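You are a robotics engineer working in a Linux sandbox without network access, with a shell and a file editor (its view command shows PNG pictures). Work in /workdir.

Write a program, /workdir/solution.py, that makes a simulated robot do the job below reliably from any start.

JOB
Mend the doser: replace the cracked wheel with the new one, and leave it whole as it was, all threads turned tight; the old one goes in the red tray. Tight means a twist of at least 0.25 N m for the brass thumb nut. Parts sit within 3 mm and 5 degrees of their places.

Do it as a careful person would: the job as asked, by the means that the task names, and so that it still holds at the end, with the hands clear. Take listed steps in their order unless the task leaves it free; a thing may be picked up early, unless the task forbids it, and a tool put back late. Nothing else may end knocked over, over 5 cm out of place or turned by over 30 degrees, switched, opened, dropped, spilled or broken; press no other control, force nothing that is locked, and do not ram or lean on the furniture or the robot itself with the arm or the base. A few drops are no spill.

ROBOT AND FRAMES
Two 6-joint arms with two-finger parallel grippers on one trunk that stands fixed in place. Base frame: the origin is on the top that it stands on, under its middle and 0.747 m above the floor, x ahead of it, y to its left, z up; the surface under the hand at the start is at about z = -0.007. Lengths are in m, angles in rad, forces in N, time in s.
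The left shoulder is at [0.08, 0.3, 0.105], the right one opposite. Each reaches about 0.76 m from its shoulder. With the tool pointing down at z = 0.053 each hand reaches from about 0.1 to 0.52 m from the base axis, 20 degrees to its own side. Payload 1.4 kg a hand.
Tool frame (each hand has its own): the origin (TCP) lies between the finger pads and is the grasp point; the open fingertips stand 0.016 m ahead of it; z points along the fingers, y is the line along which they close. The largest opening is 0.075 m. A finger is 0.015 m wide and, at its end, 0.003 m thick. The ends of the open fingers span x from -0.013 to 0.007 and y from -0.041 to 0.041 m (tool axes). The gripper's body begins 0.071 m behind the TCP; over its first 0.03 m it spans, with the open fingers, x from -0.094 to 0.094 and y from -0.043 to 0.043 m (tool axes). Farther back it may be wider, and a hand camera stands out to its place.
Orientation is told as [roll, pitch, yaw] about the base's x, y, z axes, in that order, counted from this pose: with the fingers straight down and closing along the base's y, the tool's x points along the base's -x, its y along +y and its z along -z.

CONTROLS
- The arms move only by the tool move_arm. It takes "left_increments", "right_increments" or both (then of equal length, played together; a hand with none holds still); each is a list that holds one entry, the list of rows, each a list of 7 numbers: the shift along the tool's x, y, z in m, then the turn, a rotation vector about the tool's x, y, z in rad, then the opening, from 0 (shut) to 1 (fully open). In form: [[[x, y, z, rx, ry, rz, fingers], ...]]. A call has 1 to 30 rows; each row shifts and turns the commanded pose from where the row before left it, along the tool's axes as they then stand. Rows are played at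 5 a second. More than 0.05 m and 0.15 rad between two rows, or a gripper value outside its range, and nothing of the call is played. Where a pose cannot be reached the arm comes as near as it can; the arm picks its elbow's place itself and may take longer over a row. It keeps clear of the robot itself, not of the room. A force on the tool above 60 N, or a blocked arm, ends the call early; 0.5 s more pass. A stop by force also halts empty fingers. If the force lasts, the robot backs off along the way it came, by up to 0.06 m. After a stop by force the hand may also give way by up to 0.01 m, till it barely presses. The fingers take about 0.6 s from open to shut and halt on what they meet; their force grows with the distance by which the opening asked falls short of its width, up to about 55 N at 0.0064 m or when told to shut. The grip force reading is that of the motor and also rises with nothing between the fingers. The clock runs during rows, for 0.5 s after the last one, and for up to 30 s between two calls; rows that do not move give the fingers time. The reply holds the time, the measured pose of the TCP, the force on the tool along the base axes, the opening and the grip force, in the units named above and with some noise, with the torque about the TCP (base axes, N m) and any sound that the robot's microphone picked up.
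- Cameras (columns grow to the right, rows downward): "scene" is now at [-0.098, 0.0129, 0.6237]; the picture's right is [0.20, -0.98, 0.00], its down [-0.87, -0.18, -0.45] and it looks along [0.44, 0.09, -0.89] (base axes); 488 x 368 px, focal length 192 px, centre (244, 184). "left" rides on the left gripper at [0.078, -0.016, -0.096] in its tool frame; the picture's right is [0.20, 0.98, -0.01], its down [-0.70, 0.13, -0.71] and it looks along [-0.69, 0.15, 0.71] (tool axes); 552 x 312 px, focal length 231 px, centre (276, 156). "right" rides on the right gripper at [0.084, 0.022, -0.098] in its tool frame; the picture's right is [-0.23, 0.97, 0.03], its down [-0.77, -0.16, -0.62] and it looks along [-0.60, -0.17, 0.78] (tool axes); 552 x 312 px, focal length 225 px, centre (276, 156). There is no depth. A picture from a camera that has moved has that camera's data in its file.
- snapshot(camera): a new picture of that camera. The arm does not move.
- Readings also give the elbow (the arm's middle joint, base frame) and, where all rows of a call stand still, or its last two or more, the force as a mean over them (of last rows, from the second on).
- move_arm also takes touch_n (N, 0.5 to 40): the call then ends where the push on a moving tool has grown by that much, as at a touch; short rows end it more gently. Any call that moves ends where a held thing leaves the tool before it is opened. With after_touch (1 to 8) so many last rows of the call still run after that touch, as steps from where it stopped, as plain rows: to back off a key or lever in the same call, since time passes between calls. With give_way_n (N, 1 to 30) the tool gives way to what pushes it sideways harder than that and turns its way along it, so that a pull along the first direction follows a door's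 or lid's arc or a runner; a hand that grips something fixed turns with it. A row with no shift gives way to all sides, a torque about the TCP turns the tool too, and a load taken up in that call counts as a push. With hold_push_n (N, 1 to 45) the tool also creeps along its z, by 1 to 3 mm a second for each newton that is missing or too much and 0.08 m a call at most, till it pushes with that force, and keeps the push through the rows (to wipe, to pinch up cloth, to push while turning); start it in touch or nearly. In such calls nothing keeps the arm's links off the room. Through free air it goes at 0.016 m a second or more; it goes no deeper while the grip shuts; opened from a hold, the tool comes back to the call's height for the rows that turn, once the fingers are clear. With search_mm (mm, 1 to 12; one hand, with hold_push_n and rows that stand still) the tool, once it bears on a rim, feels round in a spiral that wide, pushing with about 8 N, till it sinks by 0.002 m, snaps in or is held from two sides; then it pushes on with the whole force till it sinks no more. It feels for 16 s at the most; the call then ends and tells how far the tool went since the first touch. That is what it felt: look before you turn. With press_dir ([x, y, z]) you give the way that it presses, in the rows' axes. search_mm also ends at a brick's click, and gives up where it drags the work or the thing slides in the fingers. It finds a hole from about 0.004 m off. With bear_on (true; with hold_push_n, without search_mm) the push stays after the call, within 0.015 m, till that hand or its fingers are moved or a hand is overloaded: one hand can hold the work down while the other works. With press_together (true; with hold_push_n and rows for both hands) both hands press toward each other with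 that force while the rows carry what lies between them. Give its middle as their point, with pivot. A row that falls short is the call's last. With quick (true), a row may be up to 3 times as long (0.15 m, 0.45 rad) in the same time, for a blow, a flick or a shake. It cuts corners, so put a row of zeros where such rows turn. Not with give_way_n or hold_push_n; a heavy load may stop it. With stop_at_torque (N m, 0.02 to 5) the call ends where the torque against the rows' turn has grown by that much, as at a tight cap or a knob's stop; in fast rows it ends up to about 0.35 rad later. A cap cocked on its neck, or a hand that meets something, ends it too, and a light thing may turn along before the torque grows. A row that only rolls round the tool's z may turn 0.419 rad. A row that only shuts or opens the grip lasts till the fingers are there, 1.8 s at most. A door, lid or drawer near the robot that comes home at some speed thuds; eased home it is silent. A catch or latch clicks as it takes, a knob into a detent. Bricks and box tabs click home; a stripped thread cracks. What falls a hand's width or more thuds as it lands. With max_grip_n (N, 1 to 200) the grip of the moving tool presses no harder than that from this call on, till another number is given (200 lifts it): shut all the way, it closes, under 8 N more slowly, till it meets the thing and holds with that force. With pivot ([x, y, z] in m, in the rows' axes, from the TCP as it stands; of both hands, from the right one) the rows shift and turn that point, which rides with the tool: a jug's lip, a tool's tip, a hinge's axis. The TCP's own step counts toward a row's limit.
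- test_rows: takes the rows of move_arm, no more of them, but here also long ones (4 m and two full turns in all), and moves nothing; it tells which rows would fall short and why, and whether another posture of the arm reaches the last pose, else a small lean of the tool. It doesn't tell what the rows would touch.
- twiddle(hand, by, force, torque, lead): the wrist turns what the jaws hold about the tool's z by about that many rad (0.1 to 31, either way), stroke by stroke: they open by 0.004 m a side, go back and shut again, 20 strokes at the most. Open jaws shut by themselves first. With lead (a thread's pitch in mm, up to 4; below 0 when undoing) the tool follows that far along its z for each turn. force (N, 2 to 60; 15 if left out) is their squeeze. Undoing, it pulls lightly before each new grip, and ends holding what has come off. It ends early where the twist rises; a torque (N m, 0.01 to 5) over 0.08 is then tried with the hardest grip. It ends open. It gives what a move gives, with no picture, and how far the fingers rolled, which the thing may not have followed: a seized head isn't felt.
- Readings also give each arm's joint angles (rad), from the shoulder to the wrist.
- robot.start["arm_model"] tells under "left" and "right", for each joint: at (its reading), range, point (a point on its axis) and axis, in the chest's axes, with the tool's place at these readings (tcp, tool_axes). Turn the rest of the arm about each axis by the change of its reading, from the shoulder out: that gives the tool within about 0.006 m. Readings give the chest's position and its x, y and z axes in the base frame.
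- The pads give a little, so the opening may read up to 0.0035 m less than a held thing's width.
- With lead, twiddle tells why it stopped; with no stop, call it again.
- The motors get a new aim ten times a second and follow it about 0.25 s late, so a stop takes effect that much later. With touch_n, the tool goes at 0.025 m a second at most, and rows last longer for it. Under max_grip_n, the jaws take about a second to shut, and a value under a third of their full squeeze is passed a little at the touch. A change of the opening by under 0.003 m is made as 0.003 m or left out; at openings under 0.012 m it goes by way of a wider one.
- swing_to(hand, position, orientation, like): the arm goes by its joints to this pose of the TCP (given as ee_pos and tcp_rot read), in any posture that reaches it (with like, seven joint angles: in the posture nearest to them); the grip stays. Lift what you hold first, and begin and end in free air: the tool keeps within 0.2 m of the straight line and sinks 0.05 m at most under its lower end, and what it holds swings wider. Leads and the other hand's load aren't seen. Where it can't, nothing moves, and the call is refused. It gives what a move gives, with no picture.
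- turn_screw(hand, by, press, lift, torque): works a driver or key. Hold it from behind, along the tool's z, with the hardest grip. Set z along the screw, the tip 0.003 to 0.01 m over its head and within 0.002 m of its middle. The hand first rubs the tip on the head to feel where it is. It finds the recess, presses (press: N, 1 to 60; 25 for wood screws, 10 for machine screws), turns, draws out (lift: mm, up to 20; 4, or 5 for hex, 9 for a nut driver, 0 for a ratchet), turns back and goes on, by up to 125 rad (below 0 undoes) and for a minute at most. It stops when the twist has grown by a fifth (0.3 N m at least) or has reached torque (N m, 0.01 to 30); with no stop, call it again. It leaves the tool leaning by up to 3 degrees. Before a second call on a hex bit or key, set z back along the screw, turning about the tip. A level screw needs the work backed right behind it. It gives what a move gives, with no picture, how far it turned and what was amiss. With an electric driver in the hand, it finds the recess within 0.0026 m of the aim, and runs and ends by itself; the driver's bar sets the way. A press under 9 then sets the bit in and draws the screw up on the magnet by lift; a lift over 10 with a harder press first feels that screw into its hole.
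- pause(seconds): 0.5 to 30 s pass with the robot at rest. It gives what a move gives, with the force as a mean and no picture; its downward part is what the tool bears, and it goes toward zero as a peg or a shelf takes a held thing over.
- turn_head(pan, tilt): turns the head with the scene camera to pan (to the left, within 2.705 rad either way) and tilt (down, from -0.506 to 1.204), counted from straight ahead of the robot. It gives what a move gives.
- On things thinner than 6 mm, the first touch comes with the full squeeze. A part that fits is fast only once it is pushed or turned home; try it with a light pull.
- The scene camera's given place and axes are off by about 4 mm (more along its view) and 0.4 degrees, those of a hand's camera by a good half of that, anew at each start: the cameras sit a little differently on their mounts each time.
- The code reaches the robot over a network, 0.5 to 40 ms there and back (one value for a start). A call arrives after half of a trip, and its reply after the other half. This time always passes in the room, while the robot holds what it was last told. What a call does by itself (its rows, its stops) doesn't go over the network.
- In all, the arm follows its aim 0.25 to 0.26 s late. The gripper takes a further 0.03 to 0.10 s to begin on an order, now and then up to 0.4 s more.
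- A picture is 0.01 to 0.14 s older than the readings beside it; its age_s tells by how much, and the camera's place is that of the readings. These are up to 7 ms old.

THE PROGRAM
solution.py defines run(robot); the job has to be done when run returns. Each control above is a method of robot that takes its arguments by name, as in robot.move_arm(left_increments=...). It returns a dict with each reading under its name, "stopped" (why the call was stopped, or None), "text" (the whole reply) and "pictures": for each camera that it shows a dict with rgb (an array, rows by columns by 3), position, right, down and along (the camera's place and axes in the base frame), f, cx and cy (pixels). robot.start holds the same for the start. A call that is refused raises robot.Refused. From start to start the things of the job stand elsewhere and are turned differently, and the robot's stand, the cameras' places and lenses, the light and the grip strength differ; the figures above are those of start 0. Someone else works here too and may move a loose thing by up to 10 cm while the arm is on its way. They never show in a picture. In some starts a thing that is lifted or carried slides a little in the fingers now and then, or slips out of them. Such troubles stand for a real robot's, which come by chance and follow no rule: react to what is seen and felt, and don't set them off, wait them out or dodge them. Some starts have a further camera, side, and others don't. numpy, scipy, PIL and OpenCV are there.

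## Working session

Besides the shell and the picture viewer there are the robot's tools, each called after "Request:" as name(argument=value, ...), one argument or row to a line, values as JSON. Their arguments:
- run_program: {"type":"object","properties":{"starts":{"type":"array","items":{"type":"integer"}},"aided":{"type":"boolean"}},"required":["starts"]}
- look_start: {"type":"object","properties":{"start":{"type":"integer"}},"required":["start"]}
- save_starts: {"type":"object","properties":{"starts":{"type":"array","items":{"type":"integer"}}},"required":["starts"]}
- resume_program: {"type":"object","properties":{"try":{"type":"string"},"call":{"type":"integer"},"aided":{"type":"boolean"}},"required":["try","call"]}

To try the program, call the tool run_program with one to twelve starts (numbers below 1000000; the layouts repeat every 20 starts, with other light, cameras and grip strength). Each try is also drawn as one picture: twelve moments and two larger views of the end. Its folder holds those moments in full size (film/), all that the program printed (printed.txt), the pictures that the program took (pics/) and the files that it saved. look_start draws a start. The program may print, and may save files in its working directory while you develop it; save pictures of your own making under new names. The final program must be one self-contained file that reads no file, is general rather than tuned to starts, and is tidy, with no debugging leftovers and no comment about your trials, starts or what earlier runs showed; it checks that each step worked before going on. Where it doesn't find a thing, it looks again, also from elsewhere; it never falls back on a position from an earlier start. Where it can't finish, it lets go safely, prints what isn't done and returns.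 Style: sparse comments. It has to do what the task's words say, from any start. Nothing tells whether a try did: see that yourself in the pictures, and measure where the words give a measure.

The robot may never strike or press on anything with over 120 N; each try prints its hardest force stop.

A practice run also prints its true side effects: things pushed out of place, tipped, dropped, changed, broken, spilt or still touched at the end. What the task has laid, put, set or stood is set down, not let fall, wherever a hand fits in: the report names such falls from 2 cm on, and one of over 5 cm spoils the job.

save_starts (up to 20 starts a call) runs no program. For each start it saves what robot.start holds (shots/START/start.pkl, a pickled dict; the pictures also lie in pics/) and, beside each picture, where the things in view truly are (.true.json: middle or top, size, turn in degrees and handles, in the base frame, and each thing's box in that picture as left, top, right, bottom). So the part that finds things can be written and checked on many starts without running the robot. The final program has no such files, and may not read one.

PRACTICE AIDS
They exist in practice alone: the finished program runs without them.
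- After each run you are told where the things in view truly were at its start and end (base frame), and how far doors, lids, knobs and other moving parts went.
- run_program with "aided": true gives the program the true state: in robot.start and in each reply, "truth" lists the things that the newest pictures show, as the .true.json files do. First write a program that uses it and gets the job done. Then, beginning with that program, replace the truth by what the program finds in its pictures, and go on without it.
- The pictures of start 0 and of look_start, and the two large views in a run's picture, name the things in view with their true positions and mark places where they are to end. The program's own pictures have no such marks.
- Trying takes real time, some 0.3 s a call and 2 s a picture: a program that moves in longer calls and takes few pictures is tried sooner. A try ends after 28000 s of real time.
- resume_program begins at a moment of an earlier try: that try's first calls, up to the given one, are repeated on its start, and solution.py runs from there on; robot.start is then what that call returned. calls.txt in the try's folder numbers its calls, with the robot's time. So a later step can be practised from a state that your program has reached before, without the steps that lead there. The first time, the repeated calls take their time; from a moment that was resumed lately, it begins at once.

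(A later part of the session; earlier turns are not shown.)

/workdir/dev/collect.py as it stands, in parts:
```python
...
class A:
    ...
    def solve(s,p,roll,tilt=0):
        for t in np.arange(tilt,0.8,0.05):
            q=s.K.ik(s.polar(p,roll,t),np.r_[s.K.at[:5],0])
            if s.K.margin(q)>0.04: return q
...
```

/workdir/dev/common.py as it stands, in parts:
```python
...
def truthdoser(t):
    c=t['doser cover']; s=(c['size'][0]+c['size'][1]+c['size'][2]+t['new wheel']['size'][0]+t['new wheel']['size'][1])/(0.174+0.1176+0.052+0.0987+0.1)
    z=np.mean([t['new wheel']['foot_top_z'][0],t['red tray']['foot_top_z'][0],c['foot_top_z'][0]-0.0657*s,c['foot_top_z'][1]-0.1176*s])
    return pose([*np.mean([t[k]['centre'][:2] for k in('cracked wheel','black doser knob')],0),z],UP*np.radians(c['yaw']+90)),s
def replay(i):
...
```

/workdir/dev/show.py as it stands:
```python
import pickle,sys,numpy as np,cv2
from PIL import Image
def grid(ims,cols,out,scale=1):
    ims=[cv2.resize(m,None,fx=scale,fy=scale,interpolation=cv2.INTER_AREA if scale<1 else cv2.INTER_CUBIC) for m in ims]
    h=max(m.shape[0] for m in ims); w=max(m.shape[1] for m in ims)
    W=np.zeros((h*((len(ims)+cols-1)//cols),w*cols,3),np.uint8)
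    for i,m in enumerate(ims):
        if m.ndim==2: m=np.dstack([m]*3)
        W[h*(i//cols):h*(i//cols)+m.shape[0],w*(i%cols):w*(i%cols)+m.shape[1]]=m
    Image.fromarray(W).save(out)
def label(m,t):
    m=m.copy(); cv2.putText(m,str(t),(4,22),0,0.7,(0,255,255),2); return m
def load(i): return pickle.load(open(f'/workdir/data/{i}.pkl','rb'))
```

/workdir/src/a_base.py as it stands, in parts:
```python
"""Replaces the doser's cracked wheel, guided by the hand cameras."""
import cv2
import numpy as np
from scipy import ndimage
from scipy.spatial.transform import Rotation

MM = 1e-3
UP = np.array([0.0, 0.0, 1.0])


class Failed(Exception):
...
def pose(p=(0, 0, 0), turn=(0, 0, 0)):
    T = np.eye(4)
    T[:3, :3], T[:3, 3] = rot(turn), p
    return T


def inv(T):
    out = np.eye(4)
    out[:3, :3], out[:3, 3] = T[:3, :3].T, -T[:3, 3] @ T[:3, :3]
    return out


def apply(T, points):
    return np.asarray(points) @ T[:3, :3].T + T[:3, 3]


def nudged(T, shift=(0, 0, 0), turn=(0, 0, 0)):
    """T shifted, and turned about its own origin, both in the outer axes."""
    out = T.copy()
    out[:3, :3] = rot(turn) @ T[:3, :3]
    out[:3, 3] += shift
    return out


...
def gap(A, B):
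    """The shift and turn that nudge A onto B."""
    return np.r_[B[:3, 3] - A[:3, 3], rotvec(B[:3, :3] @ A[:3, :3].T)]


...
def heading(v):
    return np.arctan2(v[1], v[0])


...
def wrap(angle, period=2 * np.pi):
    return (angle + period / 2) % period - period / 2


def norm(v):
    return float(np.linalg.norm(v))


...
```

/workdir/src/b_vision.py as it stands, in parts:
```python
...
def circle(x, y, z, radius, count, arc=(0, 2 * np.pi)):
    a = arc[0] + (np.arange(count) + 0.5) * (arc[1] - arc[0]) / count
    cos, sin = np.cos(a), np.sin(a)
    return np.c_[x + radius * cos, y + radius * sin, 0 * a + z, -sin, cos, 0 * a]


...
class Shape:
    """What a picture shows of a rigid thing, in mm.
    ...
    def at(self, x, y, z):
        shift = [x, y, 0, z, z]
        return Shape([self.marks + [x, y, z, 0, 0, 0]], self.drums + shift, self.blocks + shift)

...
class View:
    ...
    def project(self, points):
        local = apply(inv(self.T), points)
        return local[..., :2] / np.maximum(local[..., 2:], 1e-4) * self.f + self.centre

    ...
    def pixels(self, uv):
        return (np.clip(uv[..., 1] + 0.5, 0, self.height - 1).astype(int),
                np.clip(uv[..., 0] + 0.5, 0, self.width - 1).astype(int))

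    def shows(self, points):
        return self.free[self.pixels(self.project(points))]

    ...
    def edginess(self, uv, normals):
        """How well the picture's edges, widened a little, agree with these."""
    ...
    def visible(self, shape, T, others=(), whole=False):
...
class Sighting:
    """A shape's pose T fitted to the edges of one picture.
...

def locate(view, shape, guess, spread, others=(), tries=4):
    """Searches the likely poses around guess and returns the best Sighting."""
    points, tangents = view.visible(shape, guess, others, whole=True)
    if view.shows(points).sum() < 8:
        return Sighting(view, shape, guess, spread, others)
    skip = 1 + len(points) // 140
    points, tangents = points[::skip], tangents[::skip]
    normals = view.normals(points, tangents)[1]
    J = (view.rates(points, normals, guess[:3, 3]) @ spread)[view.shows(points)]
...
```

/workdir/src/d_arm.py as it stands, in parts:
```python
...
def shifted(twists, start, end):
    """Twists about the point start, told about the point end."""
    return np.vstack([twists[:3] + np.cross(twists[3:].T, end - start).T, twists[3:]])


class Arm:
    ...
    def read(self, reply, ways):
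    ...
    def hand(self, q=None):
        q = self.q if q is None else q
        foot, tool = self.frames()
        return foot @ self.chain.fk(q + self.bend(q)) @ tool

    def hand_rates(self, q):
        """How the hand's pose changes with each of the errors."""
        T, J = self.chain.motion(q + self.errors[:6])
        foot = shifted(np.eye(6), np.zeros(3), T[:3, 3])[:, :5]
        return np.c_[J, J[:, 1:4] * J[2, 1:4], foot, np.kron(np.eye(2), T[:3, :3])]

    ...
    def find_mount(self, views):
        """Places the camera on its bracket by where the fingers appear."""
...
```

```bash
cd /workdir; cat > src/e_scene.py <<'E'


# ---------------------------------------------------------------- finding things

TINTS = {
    "orange": lambda red, yellow, light: (red > 0.33) & (red < 1.2) & (yellow > 0.1),
    "red": lambda red, yellow, light: (red > 0.4) & (yellow < 0.7 * red),
    "yellow": lambda red, yellow, light: (yellow > 0.6) & (yellow > 1.5 * red) & (red > -0.05),
    "brown": lambda red, yellow, light: (red > 0.15) & (red < 0.95) & (yellow > 0.12) & (yellow < 0.3 + red),
    "brass": lambda red, yellow, light: (yellow > 0.22) | (red > 0.4),
    "black": lambda red, yellow, light: light < 0.55,
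}


def tinted(view, tint, points):
    rgb = view.image[view.pixels(view.project(points))].clip(0)
    r, g, b = np.moveaxis(np.log(rgb + 12), -1, 0)
    light = rgb.max(axis=-1) / np.median(view.image[::4, ::4][view.free[::4, ::4]].max(axis=1))
    return TINTS[tint](r - g, g - b, light) & view.shows(points)


def level_grid(middle, reach, pitch, z):
    steps = np.arange(-reach, reach, pitch)
    return np.stack(np.meshgrid(middle[0] + steps, middle[1] + steps, [z], indexing="ij"), -1)[:, :, 0]


def loose(xy=0.0, z=0.0, tilt=0.0, yaw=0.0):
    return np.diag([xy, xy, z, tilt, tilt, yaw])


def joined(*spreads):
    return np.linalg.cholesky(sum(s @ s.T for s in spreads) + 1e-12 * np.eye(6))


class Part:
    """A thing with a patch (x, z, radius) of one tint, that looks the same every period of yaw."""

    def __init__(self, name, shape, tint, patch, period=0.0):
        self.name, self.shape, self.tint, self.period = name, shape, tint, period
        self.patch = np.array(patch, float)
        self.T, self.seated, self.scaled = None, False, True


class Scene:
    """Where things are. Every sighting of the doser also refines the arms' errors."""

    def __init__(self, arms):
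        self.arms, self.records = arms, []
        self.doser, self.unit, self.table = None, 1.04 * MM, -5 * MM
        self.basis = block_diag(np.diag([0.1, 0.1, 6 * MM, 1, 0.04]), *[Arm.SPREAD] * len(arms))
        self.x, self.doubt = np.zeros(len(self.basis)), self.basis
        self.old = Part("cracked wheel", WHEEL, "brown", (0, 11, 50), np.pi / 3)
        self.new = Part("new wheel", WHEEL, "yellow", (0, 11, 50), np.pi / 3)
        self.cover = Part("cover", COVER, "orange", (HOPPER_X, 52, 19), 2 * np.pi)
        self.nuts = [Part(f"{which} thumb nut", NUT, "brass", (0, 11, 13)) for which in ("first", "second")]
        self.knob = Part("knob", KNOB, "black", (0, 12, 18))
        self.tray = Part("red tray", TRAY, "red", (0, 12, 85), np.pi)
        self.tray.scaled = False
        self.parts = [self.old, self.new, self.cover, *self.nuts, self.knob]
        seats = [(0, 53.9), (0, 53.9), (0, 65.7), (STUD_Y, 70.2), (-STUD_Y, 70.2), (0, 86.6)]
        for part, (y, z) in zip(self.parts, seats):
            part.seat, part.seated = np.array([0, y, z], float), part is not self.new

    def size(self, part):
        return self.unit if part.scaled else MM

    def assembly(self, without=None):
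        """The doser's shape with the parts that are on it."""
        on = [part for part in self.parts if part.seated and part is not without]
        shape = HOUSING
        for part in [self.cover, *self.nuts, self.knob]:
            if part in on:
                shape += part.shape.at(*part.seat)
            elif part is not self.cover:
                shape += SPINDLE if part is self.knob else STUD.at(0, part.seat[1], 0)
        if self.old in on or self.new in on:
            shape += Shape([circle(0, 0, 84.5, 11.15, 22)], [(0, 0, 11.15, 70, 84.5), (0, 0, 49, 54, 64.5)])
        return shape

    def columns(self, arm):
        return 5 + len(Arm.USUAL) * self.arms.index(arm) + np.arange(len(Arm.USUAL))

    def rates(self, view, origin):
        rates = np.zeros((6, len(self.x)))
        rates[2, 2] = 1
        rates[:, self.columns(view.arm)] = -shifted(view.arm.hand_rates(view.q), view.arm.hand(view.q)[:3, 3], origin)
        return rates

    def doser_rates(self, view):
        rates = self.rates(view, self.doser[:3, 3])
        rates[[0, 1, 5], [0, 1, 3]] = 1
        rates[:3, 4] = apply(view.arm.hand(view.q), view.arm.mount[:3, 3]) - self.doser[:3, 3]
        return rates

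    def jitter(self, view, origin):
        return shifted(loose(0.5 * MM, 0.4 * MM, 0.0025, 0.0025), view.hand[:3, 3], origin)

    def spread(self, view, origin):
        """How far off a thing that stands at a known place may appear."""
        return joined(self.rates(view, origin) @ self.doubt, self.jitter(view, origin))

    def learn(self, sighting):
        view = sighting.view
        if self.doser is None:
            self.doser = self.first = pose([*sighting.T[:2, 3], self.table], UP * heading(sighting.T[:3, 0]))
        jitter = self.jitter(view, sighting.T[:3, 3])
        weight = np.linalg.inv(2 * np.linalg.inv(sighting.information + np.eye(6)) + jitter @ jitter.T)
        self.records.append(Record(view.arm, view.q, inv(view.T) @ sighting.T, self.unit, weight))
        for _ in range(3):
            H, b = np.eye(len(self.x)), -self.x
            for record in self.records:
                seen = record.seen.copy()
                seen[:3, 3] *= self.unit / record.unit
                miss = gap(self.doser, record.arm.hand(record.q) @ record.arm.mount @ seen)
                J, weight = self.doser_rates(record) @ self.basis, record.weight
                if sum(other.arm is record.arm for other in self.records) > 3:
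                    weight = weight / (1 + miss @ weight @ miss / 30)
                H, b = H + J.T @ weight @ J, b + J.T @ weight @ miss
            self.x = self.x + np.linalg.solve(H, b)
            values = self.basis @ self.x
            self.doser = nudged(self.first, values[:3], UP * values[3])
            self.table, self.unit = self.doser[2, 3], 1.04 * MM * np.exp(values[4])
            for arm in self.arms:
                arm.errors = Arm.USUAL + values[self.columns(arm)]
        self.doubt = self.basis @ np.linalg.cholesky(np.linalg.inv(H))

    def sight_doser(self, view, others=(), without=None, slack=2.0):
        spread = joined(self.doser_rates(view) @ self.doubt, slack * self.jitter(view, self.doser[:3, 3]))
        seen = locate(view, self.assembly(without) * self.unit, self.doser, spread, others)
        return seen if seen.support > 0.45 and seen.count > 70 else None

    def patches(self, view, part, middle, reach, count):
        """The places where the picture has most nearly the part's patch of colour."""
        z, radius = part.patch[1:] * self.size(part)
        grid = level_grid(middle, reach, radius / 6, self.table + z)
        patch = tinted(view, part.tint, grid).astype(np.float32)
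        worth = cv2.blur(patch, (11, 11)) - 1.2 * cv2.blur(patch, (25, 25))
        peaks = np.argwhere((worth == ndimage.maximum_filter(worth, 9)) & (worth > 0.2))
        places = []
        for i, j in sorted(peaks, key=lambda at: -worth[tuple(at)]):
            if all(norm(grid[i, j] - place) > radius for place in places):
                places.append(grid[i, j])
        return places[:count]

    def search(self, view, part, middle, reach, count=3, others=()):
        """Sightings of a part that stands on the table anywhere within reach of middle."""
        shape, (x, z, radius) = part.shape * self.size(part), part.patch * self.size(part)
        shape, found = shape.at(-x, 0, -z), []
        for place in self.patches(view, part, middle, reach, count):
            spread, ray = self.spread(view, place), place - view.T[:3, 3]
            spread[:3] = np.outer(ray / ray[2], spread[2])
            spread = joined(spread, loose(1.5 * MM + radius / 10, yaw=0.07 * (part.period > 0)))
            guesses = [pose(place, UP * yaw) for yaw in np.arange(0, max(part.period, 0.1), np.pi / 12)]
            tries = [(*best, guess) for guess in guesses for best in scan(view, shape, guess, spread, others, 3, 2500)]
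            tries.sort(key=lambda entry: -entry[0])
            fits = [Sighting(view, shape, guess, spread, others, start, (6, 5, 4, 3, 3, 2, 2))
                    for _, start, guess in tries[:6]]
            if fits:
                found.append(max(fits, key=lambda fit: fit.score))
                found[-1].T = found[-1].T @ pose([-x, 0, -z])
        return sorted(found, key=lambda fit: -fit.score)
E
python3 - <<'E'
p='/workdir/src/b_vision.py'; s=open(p).read()
a=s.index("def locate(")
s=s[:a]+'''def scan(view, shape, guess, spread, others, count, budget):
    """The best few cells, with their scores, of a grid over the likely poses around guess."""
    points, tangents = view.visible(shape, guess, others, whole=True)
    skip = 1 + len(points) // 140
    points, tangents = points[::skip], tangents[::skip]
    normals = view.normals(points, tangents)[1]
    J = (view.rates(points, normals, guess[:3, 3]) @ spread)[view.shows(points)]
    if len(J) < 8:
        return []
    sizes, axes = np.linalg.svd(J / np.sqrt(len(J)), full_matrices=False)[1:]
    pitch = 1.6
    while np.prod(2 * np.floor(3 * sizes / pitch - 0.5).clip(0) + 1) > budget:
        pitch *= 1.1
    ranges = [np.arange(-n, n + 1) for n in np.floor(3 * sizes / pitch - 0.5).clip(0)]
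    cells = np.stack(np.meshgrid(*ranges), -1).reshape(-1, len(sizes))
    xs = cells * pitch / np.maximum(sizes, 1e-6) @ axes
    likely = (xs ** 2).sum(axis=1) < 12
    cells, xs, scores = cells[likely], xs[likely], []
    for nudges in np.array_split(xs @ spread.T, 1 + len(xs) // 500):
        turns = Rotation.from_rotvec(nudges[:, 3:]).as_matrix().transpose(0, 2, 1)
        moved = (points - guess[:3, 3]) @ turns + (guess[:3, 3] + nudges[:, :3])[:, None]
        scores.append(view.edginess(view.project(moved), normals).sum(axis=1))
    scores, best = np.concatenate(scores) * skip - 0.5 * (xs ** 2).sum(axis=1), []
    while len(best) < count and scores.max() > -np.inf:
        k = scores.argmax()
        best.append((scores[k], xs[k]))
        scores[np.abs(cells - cells[k]).max(axis=1) <= 1] = -np.inf
    return best


def locate(view, shape, guess, spread, others=()):
    starts = [None] + [x for _, x in scan(view, shape, guess, spread, others, 3, 20000) if x.any()]
    return max((Sighting(view, shape, guess, spread, others, x) for x in starts), key=lambda fit: fit.score)
'''
open(p,'w').write(s)
p='/workdir/src/a_base.py'; s=open(p).read()
s=s.replace('import cv2','from collections import namedtuple\n\nimport cv2').replace("from scipy import ndimage\n","from scipy import ndimage\nfrom scipy.linalg import block_diag\n").replace("UP = np.array([0.0, 0.0, 1.0])\n",'UP = np.array([0.0, 0.0, 1.0])\nRecord = namedtuple("Record", "arm q seen unit weight")\n')
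open(p,'w').write(s)
E
cd dev; cat > t4.py <<'E'
from common import *
np.set_printoptions(precision=1)
for i in map(int,sys.argv[1:]):
    d,arms,views=replay(i); D,s=truthdoser(d['things'])
    for a in arms.values(): a.find_mount([v for v in views if v.arm is a and v.tag in('start','survey')])
    sc=Scene(list(arms.values())); P=Part('doser',sc.assembly(),'orange',(HOPPER_X,117.6,19),2*np.pi); out=[]; t=time.time()
    for k,v in enumerate(views[:10]):
        for f in sc.search(v,P,(0.3,0),0.4):
            ok=norm(f.T[:2,3]-D[:2,3])<0.06 and abs(wrap(heading(f.T[:3,0])-heading(D[:3,0])))<0.2
            if ok or f.score>10: out.append('%d%s:%s%.2f/%d/%d'%(k,v.arm.side[0],'' if ok else 'BAD',f.support,f.count,f.score))
    print(i,'%.0fs'%(time.time()-t),*out,flush=True)
E
export OMP_NUM_THREADS=1 OPENBLAS_NUM_THREADS=1; python3 t4.py $(seq 0 9) > /tmp/o1 & python3 t4.py $(seq 10 19) >/tmp/o2; wait; cat /tmp/o1 /tmp/o2
```

```text
0 7s 2l:0.74/655/316 2l:BAD0.31/385/18 4l:BAD0.40/497/68 5r:BAD0.32/726/47 5r:BAD0.33/613/42
1 2s 2l:0.72/600/278 3r:0.70/492/217 3r:BAD0.35/708/51 5r:BAD0.28/645/14
2 8s 0l:0.68/302/126 2l:0.69/596/262 3r:BAD0.35/528/43 4l:0.71/500/226 4l:BAD0.29/686/21 6l:0.75/428/211
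3 9s 0l:0.63/89/29 2l:0.69/389/167 2l:BAD0.36/689/51 4l:0.56/623/184 6l:BAD0.34/422/20 8l:0.65/334/130
4 6s 2l:0.73/646/307 2l:BAD0.28/652/15 4l:BAD0.35/702/49 7r:BAD0.33/242/15
5 6s 2l:BAD0.29/669/13 3r:0.77/427/222 5r:0.81/373/207 7r:0.74/420/204 9r:0.70/503/226 9r:BAD0.30/552/25
6 3s 2l:0.75/637/314 2l:BAD0.33/724/49 3r:0.72/426/188 3r:BAD0.32/416/23 6l:0.77/314/161
7 3s 2l:0.76/665/341 4l:BAD0.28/426/11
8 5s 0l:0.73/403/188 1r:BAD0.29/470/15 1r:BAD0.36/161/13 3r:BAD0.31/681/31 3r:BAD0.33/498/30 4l:0.73/580/272 6l:0.75/505/247
9 7s 2l:0.71/461/207 2l:BAD0.30/699/29 3r:0.67/666/279 5r:BAD0.38/702/78
10 6s 2l:0.68/708/293 2l:0.67/706/268 3r:0.68/664/281
11 6s 2l:0.60/568/194 3r:0.76/598/303 3r:BAD0.36/511/53 5r:BAD0.29/477/13 8l:BAD0.40/182/23
12 5s 2l:0.62/608/222 6l:0.67/350/145
13 3s 2l:0.73/669/316 3r:BAD0.46/397/81 3r:BAD0.36/280/27 4l:BAD0.33/737/56 7r:BAD0.29/415/12
14 6s 2l:0.71/651/293 3r:0.47/285/55 4l:BAD0.37/611/61 4l:BAD0.37/363/33 5r:BAD0.43/226/34
15 8s 2l:0.76/645/325 3r:BAD0.29/596/22 3r:BAD0.32/197/13
16 9s 0l:0.68/312/131 2l:0.75/637/316 2l:BAD0.30/610/24 4l:0.70/434/194 4l:BAD0.40/634/82 6l:0.76/428/214 6l:BAD0.30/430/12
17 4s 2l:0.68/581/248 3r:0.68/644/277 4l:BAD0.28/602/10 5r:0.68/311/119
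18 8s 3r:0.66/665/271 5r:BAD0.46/202/41
19 4s 2l:0.70/481/210 2l:BAD0.30/375/16 2l:BAD0.31/333/14 3r:0.66/671/270 4l:BAD0.47/65/14
```

```bash
cd /workdir && ls . src dev runs | head -120 && cat src/a_base.py src/b_vision.py
```

```text
.:
data
dev
pics
runs
shots
solution.py
src
start0
summ.py

dev:
an1.py
an2.py
bundle.py
cal.pkl
cal1.py
cal2.py
cal3.py
cal4.py
collect.py
common.py
exp1.py
exp2.py
fitfinger.py
fitwheel.py
geom.pkl
kin.py
lib0.py
lib1.py
mount.pkl
sheet.py
show.py
sight.pkl
t1.py
t2.py
t3.py
t4.py
tri.py
vis0.py
ws.py

runs:
002_start1
003_start11
004_start11
005_start11
006_start11
007_start11
008_start11
009_start11
010_start0
010_start1
010_start3
010_start5
011_start10
011_start11
011_start2
011_start4
011_start6
011_start7
011_start8
011_start9
012_start12
012_start13
012_start14
012_start15
012_start16
012_start17
012_start18
012_start19
013_start0
013_start2
014_start11

src:
a_base.py
b_vision.py
c_shapes.py
d_arm.py
e_scene.py
"""Replaces the doser's cracked wheel, guided by the hand cameras."""
from collections import namedtuple

import cv2
import numpy as np
from scipy import ndimage
from scipy.linalg import block_diag
from scipy.spatial.transform import Rotation

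MM = 1e-3
UP = np.array([0.0, 0.0, 1.0])
Record = namedtuple("Record", "arm q seen unit weight")


class Failed(Exception):
    """A step that could not be done."""


# ---------------------------------------------------------------- poses

def rot(v):
    angle = np.sqrt(v[0] ** 2 + v[1] ** 2 + v[2] ** 2)
    if angle < 1e-12:
        return np.eye(3)
    x, y, z = np.asarray(v) / angle
    k = np.array([[0, -z, y], [z, 0, -x], [-y, x, 0]])
    return np.eye(3) + np.sin(angle) * k + (1 - np.cos(angle)) * k @ k


def rotvec(R):
    v = np.array([R[2, 1] - R[1, 2], R[0, 2] - R[2, 0], R[1, 0] - R[0, 1]]) / 2
    sin, cos = np.linalg.norm(v), (np.trace(R) - 1) / 2
    if cos < -0.9:
        return Rotation.from_matrix(R).as_rotvec()
    return v * (np.arctan2(sin, cos) / sin) if sin > 1e-9 else v


def pose(p=(0, 0, 0), turn=(0, 0, 0)):
    T = np.eye(4)
    T[:3, :3], T[:3, 3] = rot(turn), p
    return T


def inv(T):
    out = np.eye(4)
    out[:3, :3], out[:3, 3] = T[:3, :3].T, -T[:3, 3] @ T[:3, :3]
    return out


def apply(T, points):
    return np.asarray(points) @ T[:3, :3].T + T[:3, 3]


def nudged(T, shift=(0, 0, 0), turn=(0, 0, 0)):
    """T shifted, and turned about its own origin, both in the outer axes."""
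    out = T.copy()
    out[:3, :3] = rot(turn) @ T[:3, :3]
    out[:3, 3] += shift
    return out


def raised(T, dz):
    return nudged(T, UP * dz)


def gap(A, B):
    """The shift and turn that nudge A onto B."""
    return np.r_[B[:3, 3] - A[:3, 3], rotvec(B[:3, :3] @ A[:3, :3].T)]


def between(A, B, share):
    d = gap(A, B) * share
    return nudged(A, d[:3], d[3:])


def heading(v):
    return np.arctan2(v[1], v[0])


def direction(angle):
    return np.array([np.cos(angle), np.sin(angle), 0.0])


def wrap(angle, period=2 * np.pi):
    return (angle + period / 2) % period - period / 2


def norm(v):
    return float(np.linalg.norm(v))


def slant(T):
    return float(np.arccos(np.clip(T[2, 2], -1, 1)))


def tool_pose(p, yaw, pitch=0.0):
    """Fingers down, the camera looking along yaw; pitch swings the fingertips forward."""
    T = pose(p, UP * yaw) @ pose(turn=(0, -pitch, 0))
    return T @ np.diag([-1.0, 1, -1, 1])


def jacobian(f, x, step=1e-6):
    y = f(x)
    return y, np.stack([(f(x + step * e) - y) / step for e in np.eye(len(x))], axis=1)


class Chain:
    """Kinematics of one arm."""
    JOINTS = [0, 1, 3, 4, 5, 6]

    def __init__(self, start, side):
        model, chest = start["arm_model"][side], np.array(start["chest position"])
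        self.at = np.array(model["at"])[self.JOINTS]
        self.low, self.high = np.array(model["range"])[self.JOINTS].T
        self.points = np.array(model["point"])[self.JOINTS] + chest
        axes = np.array(model["axis"])[self.JOINTS]
        self.axes = axes / np.linalg.norm(axes, axis=1, keepdims=True)
        turn = Rotation.from_matrix(np.array(model["tool_axes"]).T).as_rotvec()
        self.tool = pose(np.array(model["tcp"]) + chest, turn)
        self.base = self.points[0]
        self.cross = np.array([np.cross(np.eye(3), a) for a in self.axes])
        self.square = self.cross @ self.cross

    def links(self, q):
        d = (q - self.at)[:, None, None]
        steps = np.tile(np.eye(4), (6, 1, 1))
        steps[:, :3, :3] += np.sin(d) * self.cross + (1 - np.cos(d)) * self.square
        steps[:, :3, 3] = self.points - (steps[:, :3, :3] @ self.points[:, :, None])[:, :, 0]
        for i in range(1, 6):
            steps[i] = steps[i - 1] @ steps[i]
        return steps

    def fk(self, q):
        return self.links(q)[5] @ self.tool

    def motion(self, q):
        """The tool's pose and its rate of change with each joint."""
        links = self.links(q)
        T = links[5] @ self.tool
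        axes = (links[:, :3, :3] @ self.axes[:, :, None])[:, :, 0]
        points = (links[:, :3, :3] @ self.points[:, :, None])[:, :, 0] + links[:, :3, 3]
        return T, np.vstack([np.cross(axes, T[:3, 3] - points).T, axes.T])

    def ik(self, T, q):
        for _ in range(25):
            now, J = self.motion(q)
            error = gap(now, T)
            if np.abs(error).max() < 1e-5:
                return q
            step = np.linalg.solve(J.T @ J + 1e-6 * np.eye(6), J.T @ error)
            q = q + step * min(1.0, 0.6 / np.abs(step).max())
        return None

    def margin(self, q):
        return -1.0 if q is None else float(np.minimum(q - self.low, self.high - q).min())


# ---------------------------------------------------------------- shapes and pictures

def circle(x, y, z, radius, count, arc=(0, 2 * np.pi)):
    a = arc[0] + (np.arange(count) + 0.5) * (arc[1] - arc[0]) / count
    cos, sin = np.cos(a), np.sin(a)
    return np.c_[x + radius * cos, y + radius * sin, 0 * a + z, -sin, cos, 0 * a]


def polyline(corners, counts):
    corners, marks = np.array(corners, float), []
    for a, b, count in zip(corners, corners[1:], counts):
        along = (np.arange(count)[:, None] + 0.5) / count
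        marks.append(np.c_[a + along * (b - a), np.tile((b - a) / norm(b - a), (count, 1))])
    return np.vstack(marks)


class Shape:
    """What a picture shows of a rigid thing, in mm.

    marks are points on sharp edges with their tangents. drums and blocks are upright
    cylinders (x, y, radius, bottom, top) that hide things. Drums also show their sides;
    blocks do not hide what lies within them.
    """

    def __init__(self, marks=(), drums=(), blocks=()):
        self.marks = np.vstack([np.zeros((0, 6)), *marks])
        self.drums = np.array(drums, float).reshape(-1, 5)
        self.blocks = np.array(blocks, float).reshape(-1, 5)
        self.solids = np.vstack([self.drums, self.blocks])

    def __add__(self, other):
        return Shape([self.marks, other.marks], [*self.drums, *other.drums], [*self.blocks, *other.blocks])

    def __mul__(self, scale):
        return Shape([self.marks * np.repeat([scale, 1], 3)], self.drums * scale, self.blocks * scale)

    def at(self, x, y, z):
        shift = [x, y, 0, z, z]
        return Shape([self.marks + [x, y, z, 0, 0, 0]], self.drums + shift, self.blocks + shift)

    def outline(self, eye):
        marks = [self.marks]
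        for x, y, radius, bottom, top in self.drums:
            toward = eye[:2] - [x, y]
            for turn in np.array([-1, 1]) * np.arccos(min(radius / norm(toward), 1)):
                u, v = [x, y] + radius * direction(heading(toward) + turn)[:2]
                marks.append(polyline([(u, v, bottom), (u, v, top)], [5]))
        marks = np.vstack(marks)
        return marks[:, :3], marks[:, 3:]

    def hides(self, points, eye):
        rays, skin = eye - points, 0.2 * MM
        x, y, radius, bottom, top = self.solids.T[:, :, None]
        rise = np.maximum(rays[:, 2], 1e-6)
        enter = np.clip((bottom + skin - points[:, 2]) / rise, 0, 1)
        leave = np.clip((top - skin - points[:, 2]) / rise, 0, 1)
        dx, dy = points[:, 0] - x, points[:, 1] - y
        nearest = -(dx * rays[:, 0] + dy * rays[:, 1]) / (rays[:, 0] ** 2 + rays[:, 1] ** 2 + 1e-12)
        t = np.clip(nearest, enter, leave)
        inside = np.hypot(dx + t * rays[:, 0], dy + t * rays[:, 1]) < radius - skin
        within = (np.hypot(dx, dy) < radius - skin) & (enter == 0)
        within[:len(self.drums)] = False
        return (inside & ~within & (leave > enter)).any(axis=0)


class View:
    """One picture with the pose T of its camera."""
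    BINS = 12

    def __init__(self, picture, T):
        self.rgb, self.T = np.asarray(picture["rgb"], np.uint8), T
        self.f, self.centre = picture["f"], np.array([picture["cx"], picture["cy"]]) - 0.5
        self.image = cv2.GaussianBlur(self.rgb.astype(np.float32), (0, 0), 0.7)
        self.height, self.width = self.rgb.shape[:2]
        self.free = np.ones((self.height, self.width), bool)
        self.grain = float(np.median(np.linalg.norm(np.diff(self.image[::4], axis=1), axis=2)))
        self.maps = None

    def project(self, points):
        local = apply(inv(self.T), points)
        return local[..., :2] / np.maximum(local[..., 2:], 1e-4) * self.f + self.centre

    def on_level(self, uv, z):
        uv = np.asarray(uv, float)
        rays = np.concatenate([(uv - self.centre) / self.f, np.ones_like(uv[..., :1])], -1) @ self.T[:3, :3].T
        return self.T[:3, 3] + rays * (z - self.T[2, 3]) / np.minimum(rays[..., 2:], -1e-3)

    def pixels(self, uv):
        return (np.clip(uv[..., 1] + 0.5, 0, self.height - 1).astype(int),
                np.clip(uv[..., 0] + 0.5, 0, self.width - 1).astype(int))

    def shows(self, points):
        return self.free[self.pixels(self.project(points))]

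    def blank_out(self, hulls):
        """Marks the border and these convex bodies as not to be looked at."""
        mask = np.zeros((self.height, self.width), np.uint8)
        for corners in hulls:
            uv = np.clip(self.project(corners), -5000, 5000).round().astype(np.int32)
            cv2.fillConvexPoly(mask, cv2.convexHull(uv), 1)
        mask[[0, -1]] = mask[:, [0, -1]] = 1
        self.free, self.maps = cv2.dilate(mask, np.ones((7, 7), np.uint8)) == 0, None

    def normals(self, points, tangents):
        uv = self.project(points)
        along = self.project(points + 1e-4 * tangents) - uv
        along /= np.linalg.norm(along, axis=-1, keepdims=True) + 1e-12
        return uv, along[..., ::-1] * [1, -1]

    def edges_near(self, uv, normals, reach):
        """How far along its normal each point's best edge lies, and how much it counts."""
        steps = np.arange(-reach - 1, reach + 1.01, 0.5)
        profile = 0
        for aside in (-1, 0, 1):
            middle = uv + aside * normals[:, ::-1] * [1, -1]
            line = (middle[:, None] + normals[:, None] * steps[:, None]).astype(np.float32)
            profile = profile + cv2.remap(self.image, line, None, cv2.INTER_CUBIC, borderMode=cv2.BORDER_REPLICATE)
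        slope = np.linalg.norm(profile[:, 2:] - profile[:, :-2], axis=2) / 3
        before, here, after, steps = slope[:, :-2], slope[:, 1:-1], slope[:, 2:], steps[2:-2]
        floor = 1.2 + 1.5 * self.grain
        peaks = (here >= after) & (here > before) & (here > floor)
        worth = peaks * np.sqrt(np.minimum(here, 40)) * np.exp(-0.5 * (steps / reach) ** 2)
        best = np.arange(len(uv)), worth.argmax(axis=1)
        bend = np.minimum(before[best] - 2 * here[best] + after[best], -1e-6)
        offsets = steps[best[1]] + np.clip(0.25 * (before[best] - after[best]) / bend, -0.5, 0.5)
        return offsets, peaks[best] * np.clip(here[best] / floor / 2 - 0.4, 0, 1)

    def edginess(self, uv, normals):
        """How well the picture's edges, widened a little, agree with these."""
        if self.maps is None:
            dy, dx = np.gradient(self.image, axis=(0, 1))
            xx, yy, xy = (dx * dx).sum(2), (dy * dy).sum(2), (dx * dy).sum(2)
            angle = np.arctan2(2 * xy, xx - yy) / 2
            strength = np.sqrt(xx + yy)
            ridge = (strength / (cv2.dilate(strength, np.ones((3, 3))) + 1e-6)) ** 2
            strength = np.clip((strength - 1.5 * self.grain - 1) / 8, 0, 1) * ridge * self.free
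            maps = []
            for k in range(self.BINS):
                m = (strength * np.cos(angle - k * np.pi / self.BINS) ** 12).astype(np.float32)
                m = cv2.GaussianBlur(cv2.dilate(m, np.ones((3, 3))), (0, 0), 1.0)
                maps.append((m - cv2.blur(m, (25, 25)) - 0.1) * self.free)
            self.maps = np.array(maps, np.float32)
        bins = np.round(np.arctan2(normals[..., 1], normals[..., 0]) / np.pi * self.BINS).astype(int)
        return self.maps[(bins % self.BINS, *self.pixels(uv))]

    def visible(self, shape, T, others=(), whole=False):
        eye = apply(inv(T), self.T[:3, 3])
        points, tangents = shape.outline(eye)
        seen = ~shape.hides(points, eye)
        points, tangents = apply(T, points), tangents @ T[:3, :3].T
        for other, where in others:
            seen &= ~other.hides(apply(inv(where), points), apply(inv(where), self.T[:3, 3]))
        seen &= whole | self.shows(points)
        return points[seen], tangents[seen]

    def rates(self, points, normals, origin):
        """Pixels along the normals for a unit nudge of a body about its origin."""
        local = apply(inv(self.T), points)
        depth = local[:, 2:]
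        push = np.c_[normals, -(normals * local[:, :2] / depth).sum(axis=1)] * self.f / depth @ self.T[:3, :3].T
        return np.c_[push, np.cross(points - origin, push)]


class Sighting:
    """A shape's pose T fitted to the edges of one picture.

    The columns of spread are nudges of guess, each as large as its expected error.
    """
    NOISE = 1.0

    def __init__(self, view, shape, guess, spread, others=(), x=None, reaches=(4, 3, 3, 2, 2, 2)):
        self.view, self.T, self.count, self.support, self.score = view, guess, 0, 0.0, -np.inf
        x = np.zeros(spread.shape[1]) if x is None else x
        for reach in reaches:
            self.T = nudged(guess, *np.split(spread @ x, 2))
            points, tangents = view.visible(shape, self.T, others)
            if len(points) < 8:
                return
            uv, normals = view.normals(points, tangents)
            offsets, found = view.edges_near(uv, normals, reach)
            rates = view.rates(points, normals, self.T[:3, 3])
            J, step, misses = rates @ spread, 0 * x, offsets
            for width in (reach / 2, reach / 3, reach / 4):
                weights = found / (1 + (misses / width) ** 2) / self.NOISE ** 2
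                step = np.linalg.solve(J.T * weights @ J + np.eye(len(x)), J.T * weights @ offsets - x)
                misses = offsets - J @ step
            x = x + step
        self.T = nudged(guess, *np.split(spread @ x, 2))
        self.information = rates.T * weights @ rates
        self.count, self.surprise = len(points), norm(x)
        self.support = float(np.mean(found * np.exp(-(misses / 0.8) ** 2)))
        self.score = (self.support - 0.25) * self.count - 0.5 * self.surprise ** 2


def scan(view, shape, guess, spread, others, count, budget):
    """The best few cells, with their scores, of a grid over the likely poses around guess."""
    points, tangents = view.visible(shape, guess, others, whole=True)
    skip = 1 + len(points) // 140
    points, tangents = points[::skip], tangents[::skip]
    normals = view.normals(points, tangents)[1]
    J = (view.rates(points, normals, guess[:3, 3]) @ spread)[view.shows(points)]
    if len(J) < 8:
        return []
    sizes, axes = np.linalg.svd(J / np.sqrt(len(J)), full_matrices=False)[1:]
    pitch = 1.6
    while np.prod(2 * np.floor(3 * sizes / pitch - 0.5).clip(0) + 1) > budget:
        pitch *= 1.1
    ranges = [np.arange(-n, n + 1) for n in np.floor(3 * sizes / pitch - 0.5).clip(0)]
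    cells = np.stack(np.meshgrid(*ranges), -1).reshape(-1, len(sizes))
    xs = cells * pitch / np.maximum(sizes, 1e-6) @ axes
    likely = (xs ** 2).sum(axis=1) < 12
    cells, xs, scores = cells[likely], xs[likely], []
    for nudges in np.array_split(xs @ spread.T, 1 + len(xs) // 500):
        turns = Rotation.from_rotvec(nudges[:, 3:]).as_matrix().transpose(0, 2, 1)
        moved = (points - guess[:3, 3]) @ turns + (guess[:3, 3] + nudges[:, :3])[:, None]
        scores.append(view.edginess(view.project(moved), normals).sum(axis=1))
    scores, best = np.concatenate(scores) * skip - 0.5 * (xs ** 2).sum(axis=1), []
    while len(best) < count and scores.max() > -np.inf:
        k = scores.argmax()
        best.append((scores[k], xs[k]))
        scores[np.abs(cells - cells[k]).max(axis=1) <= 1] = -np.inf
    return best


def locate(view, shape, guess, spread, others=()):
    starts = [None] + [x for _, x in scan(view, shape, guess, spread, others, 3, 20000) if x.any()]
    return max((Sighting(view, shape, guess, spread, others, x) for x in starts), key=lambda fit: fit.score)
```

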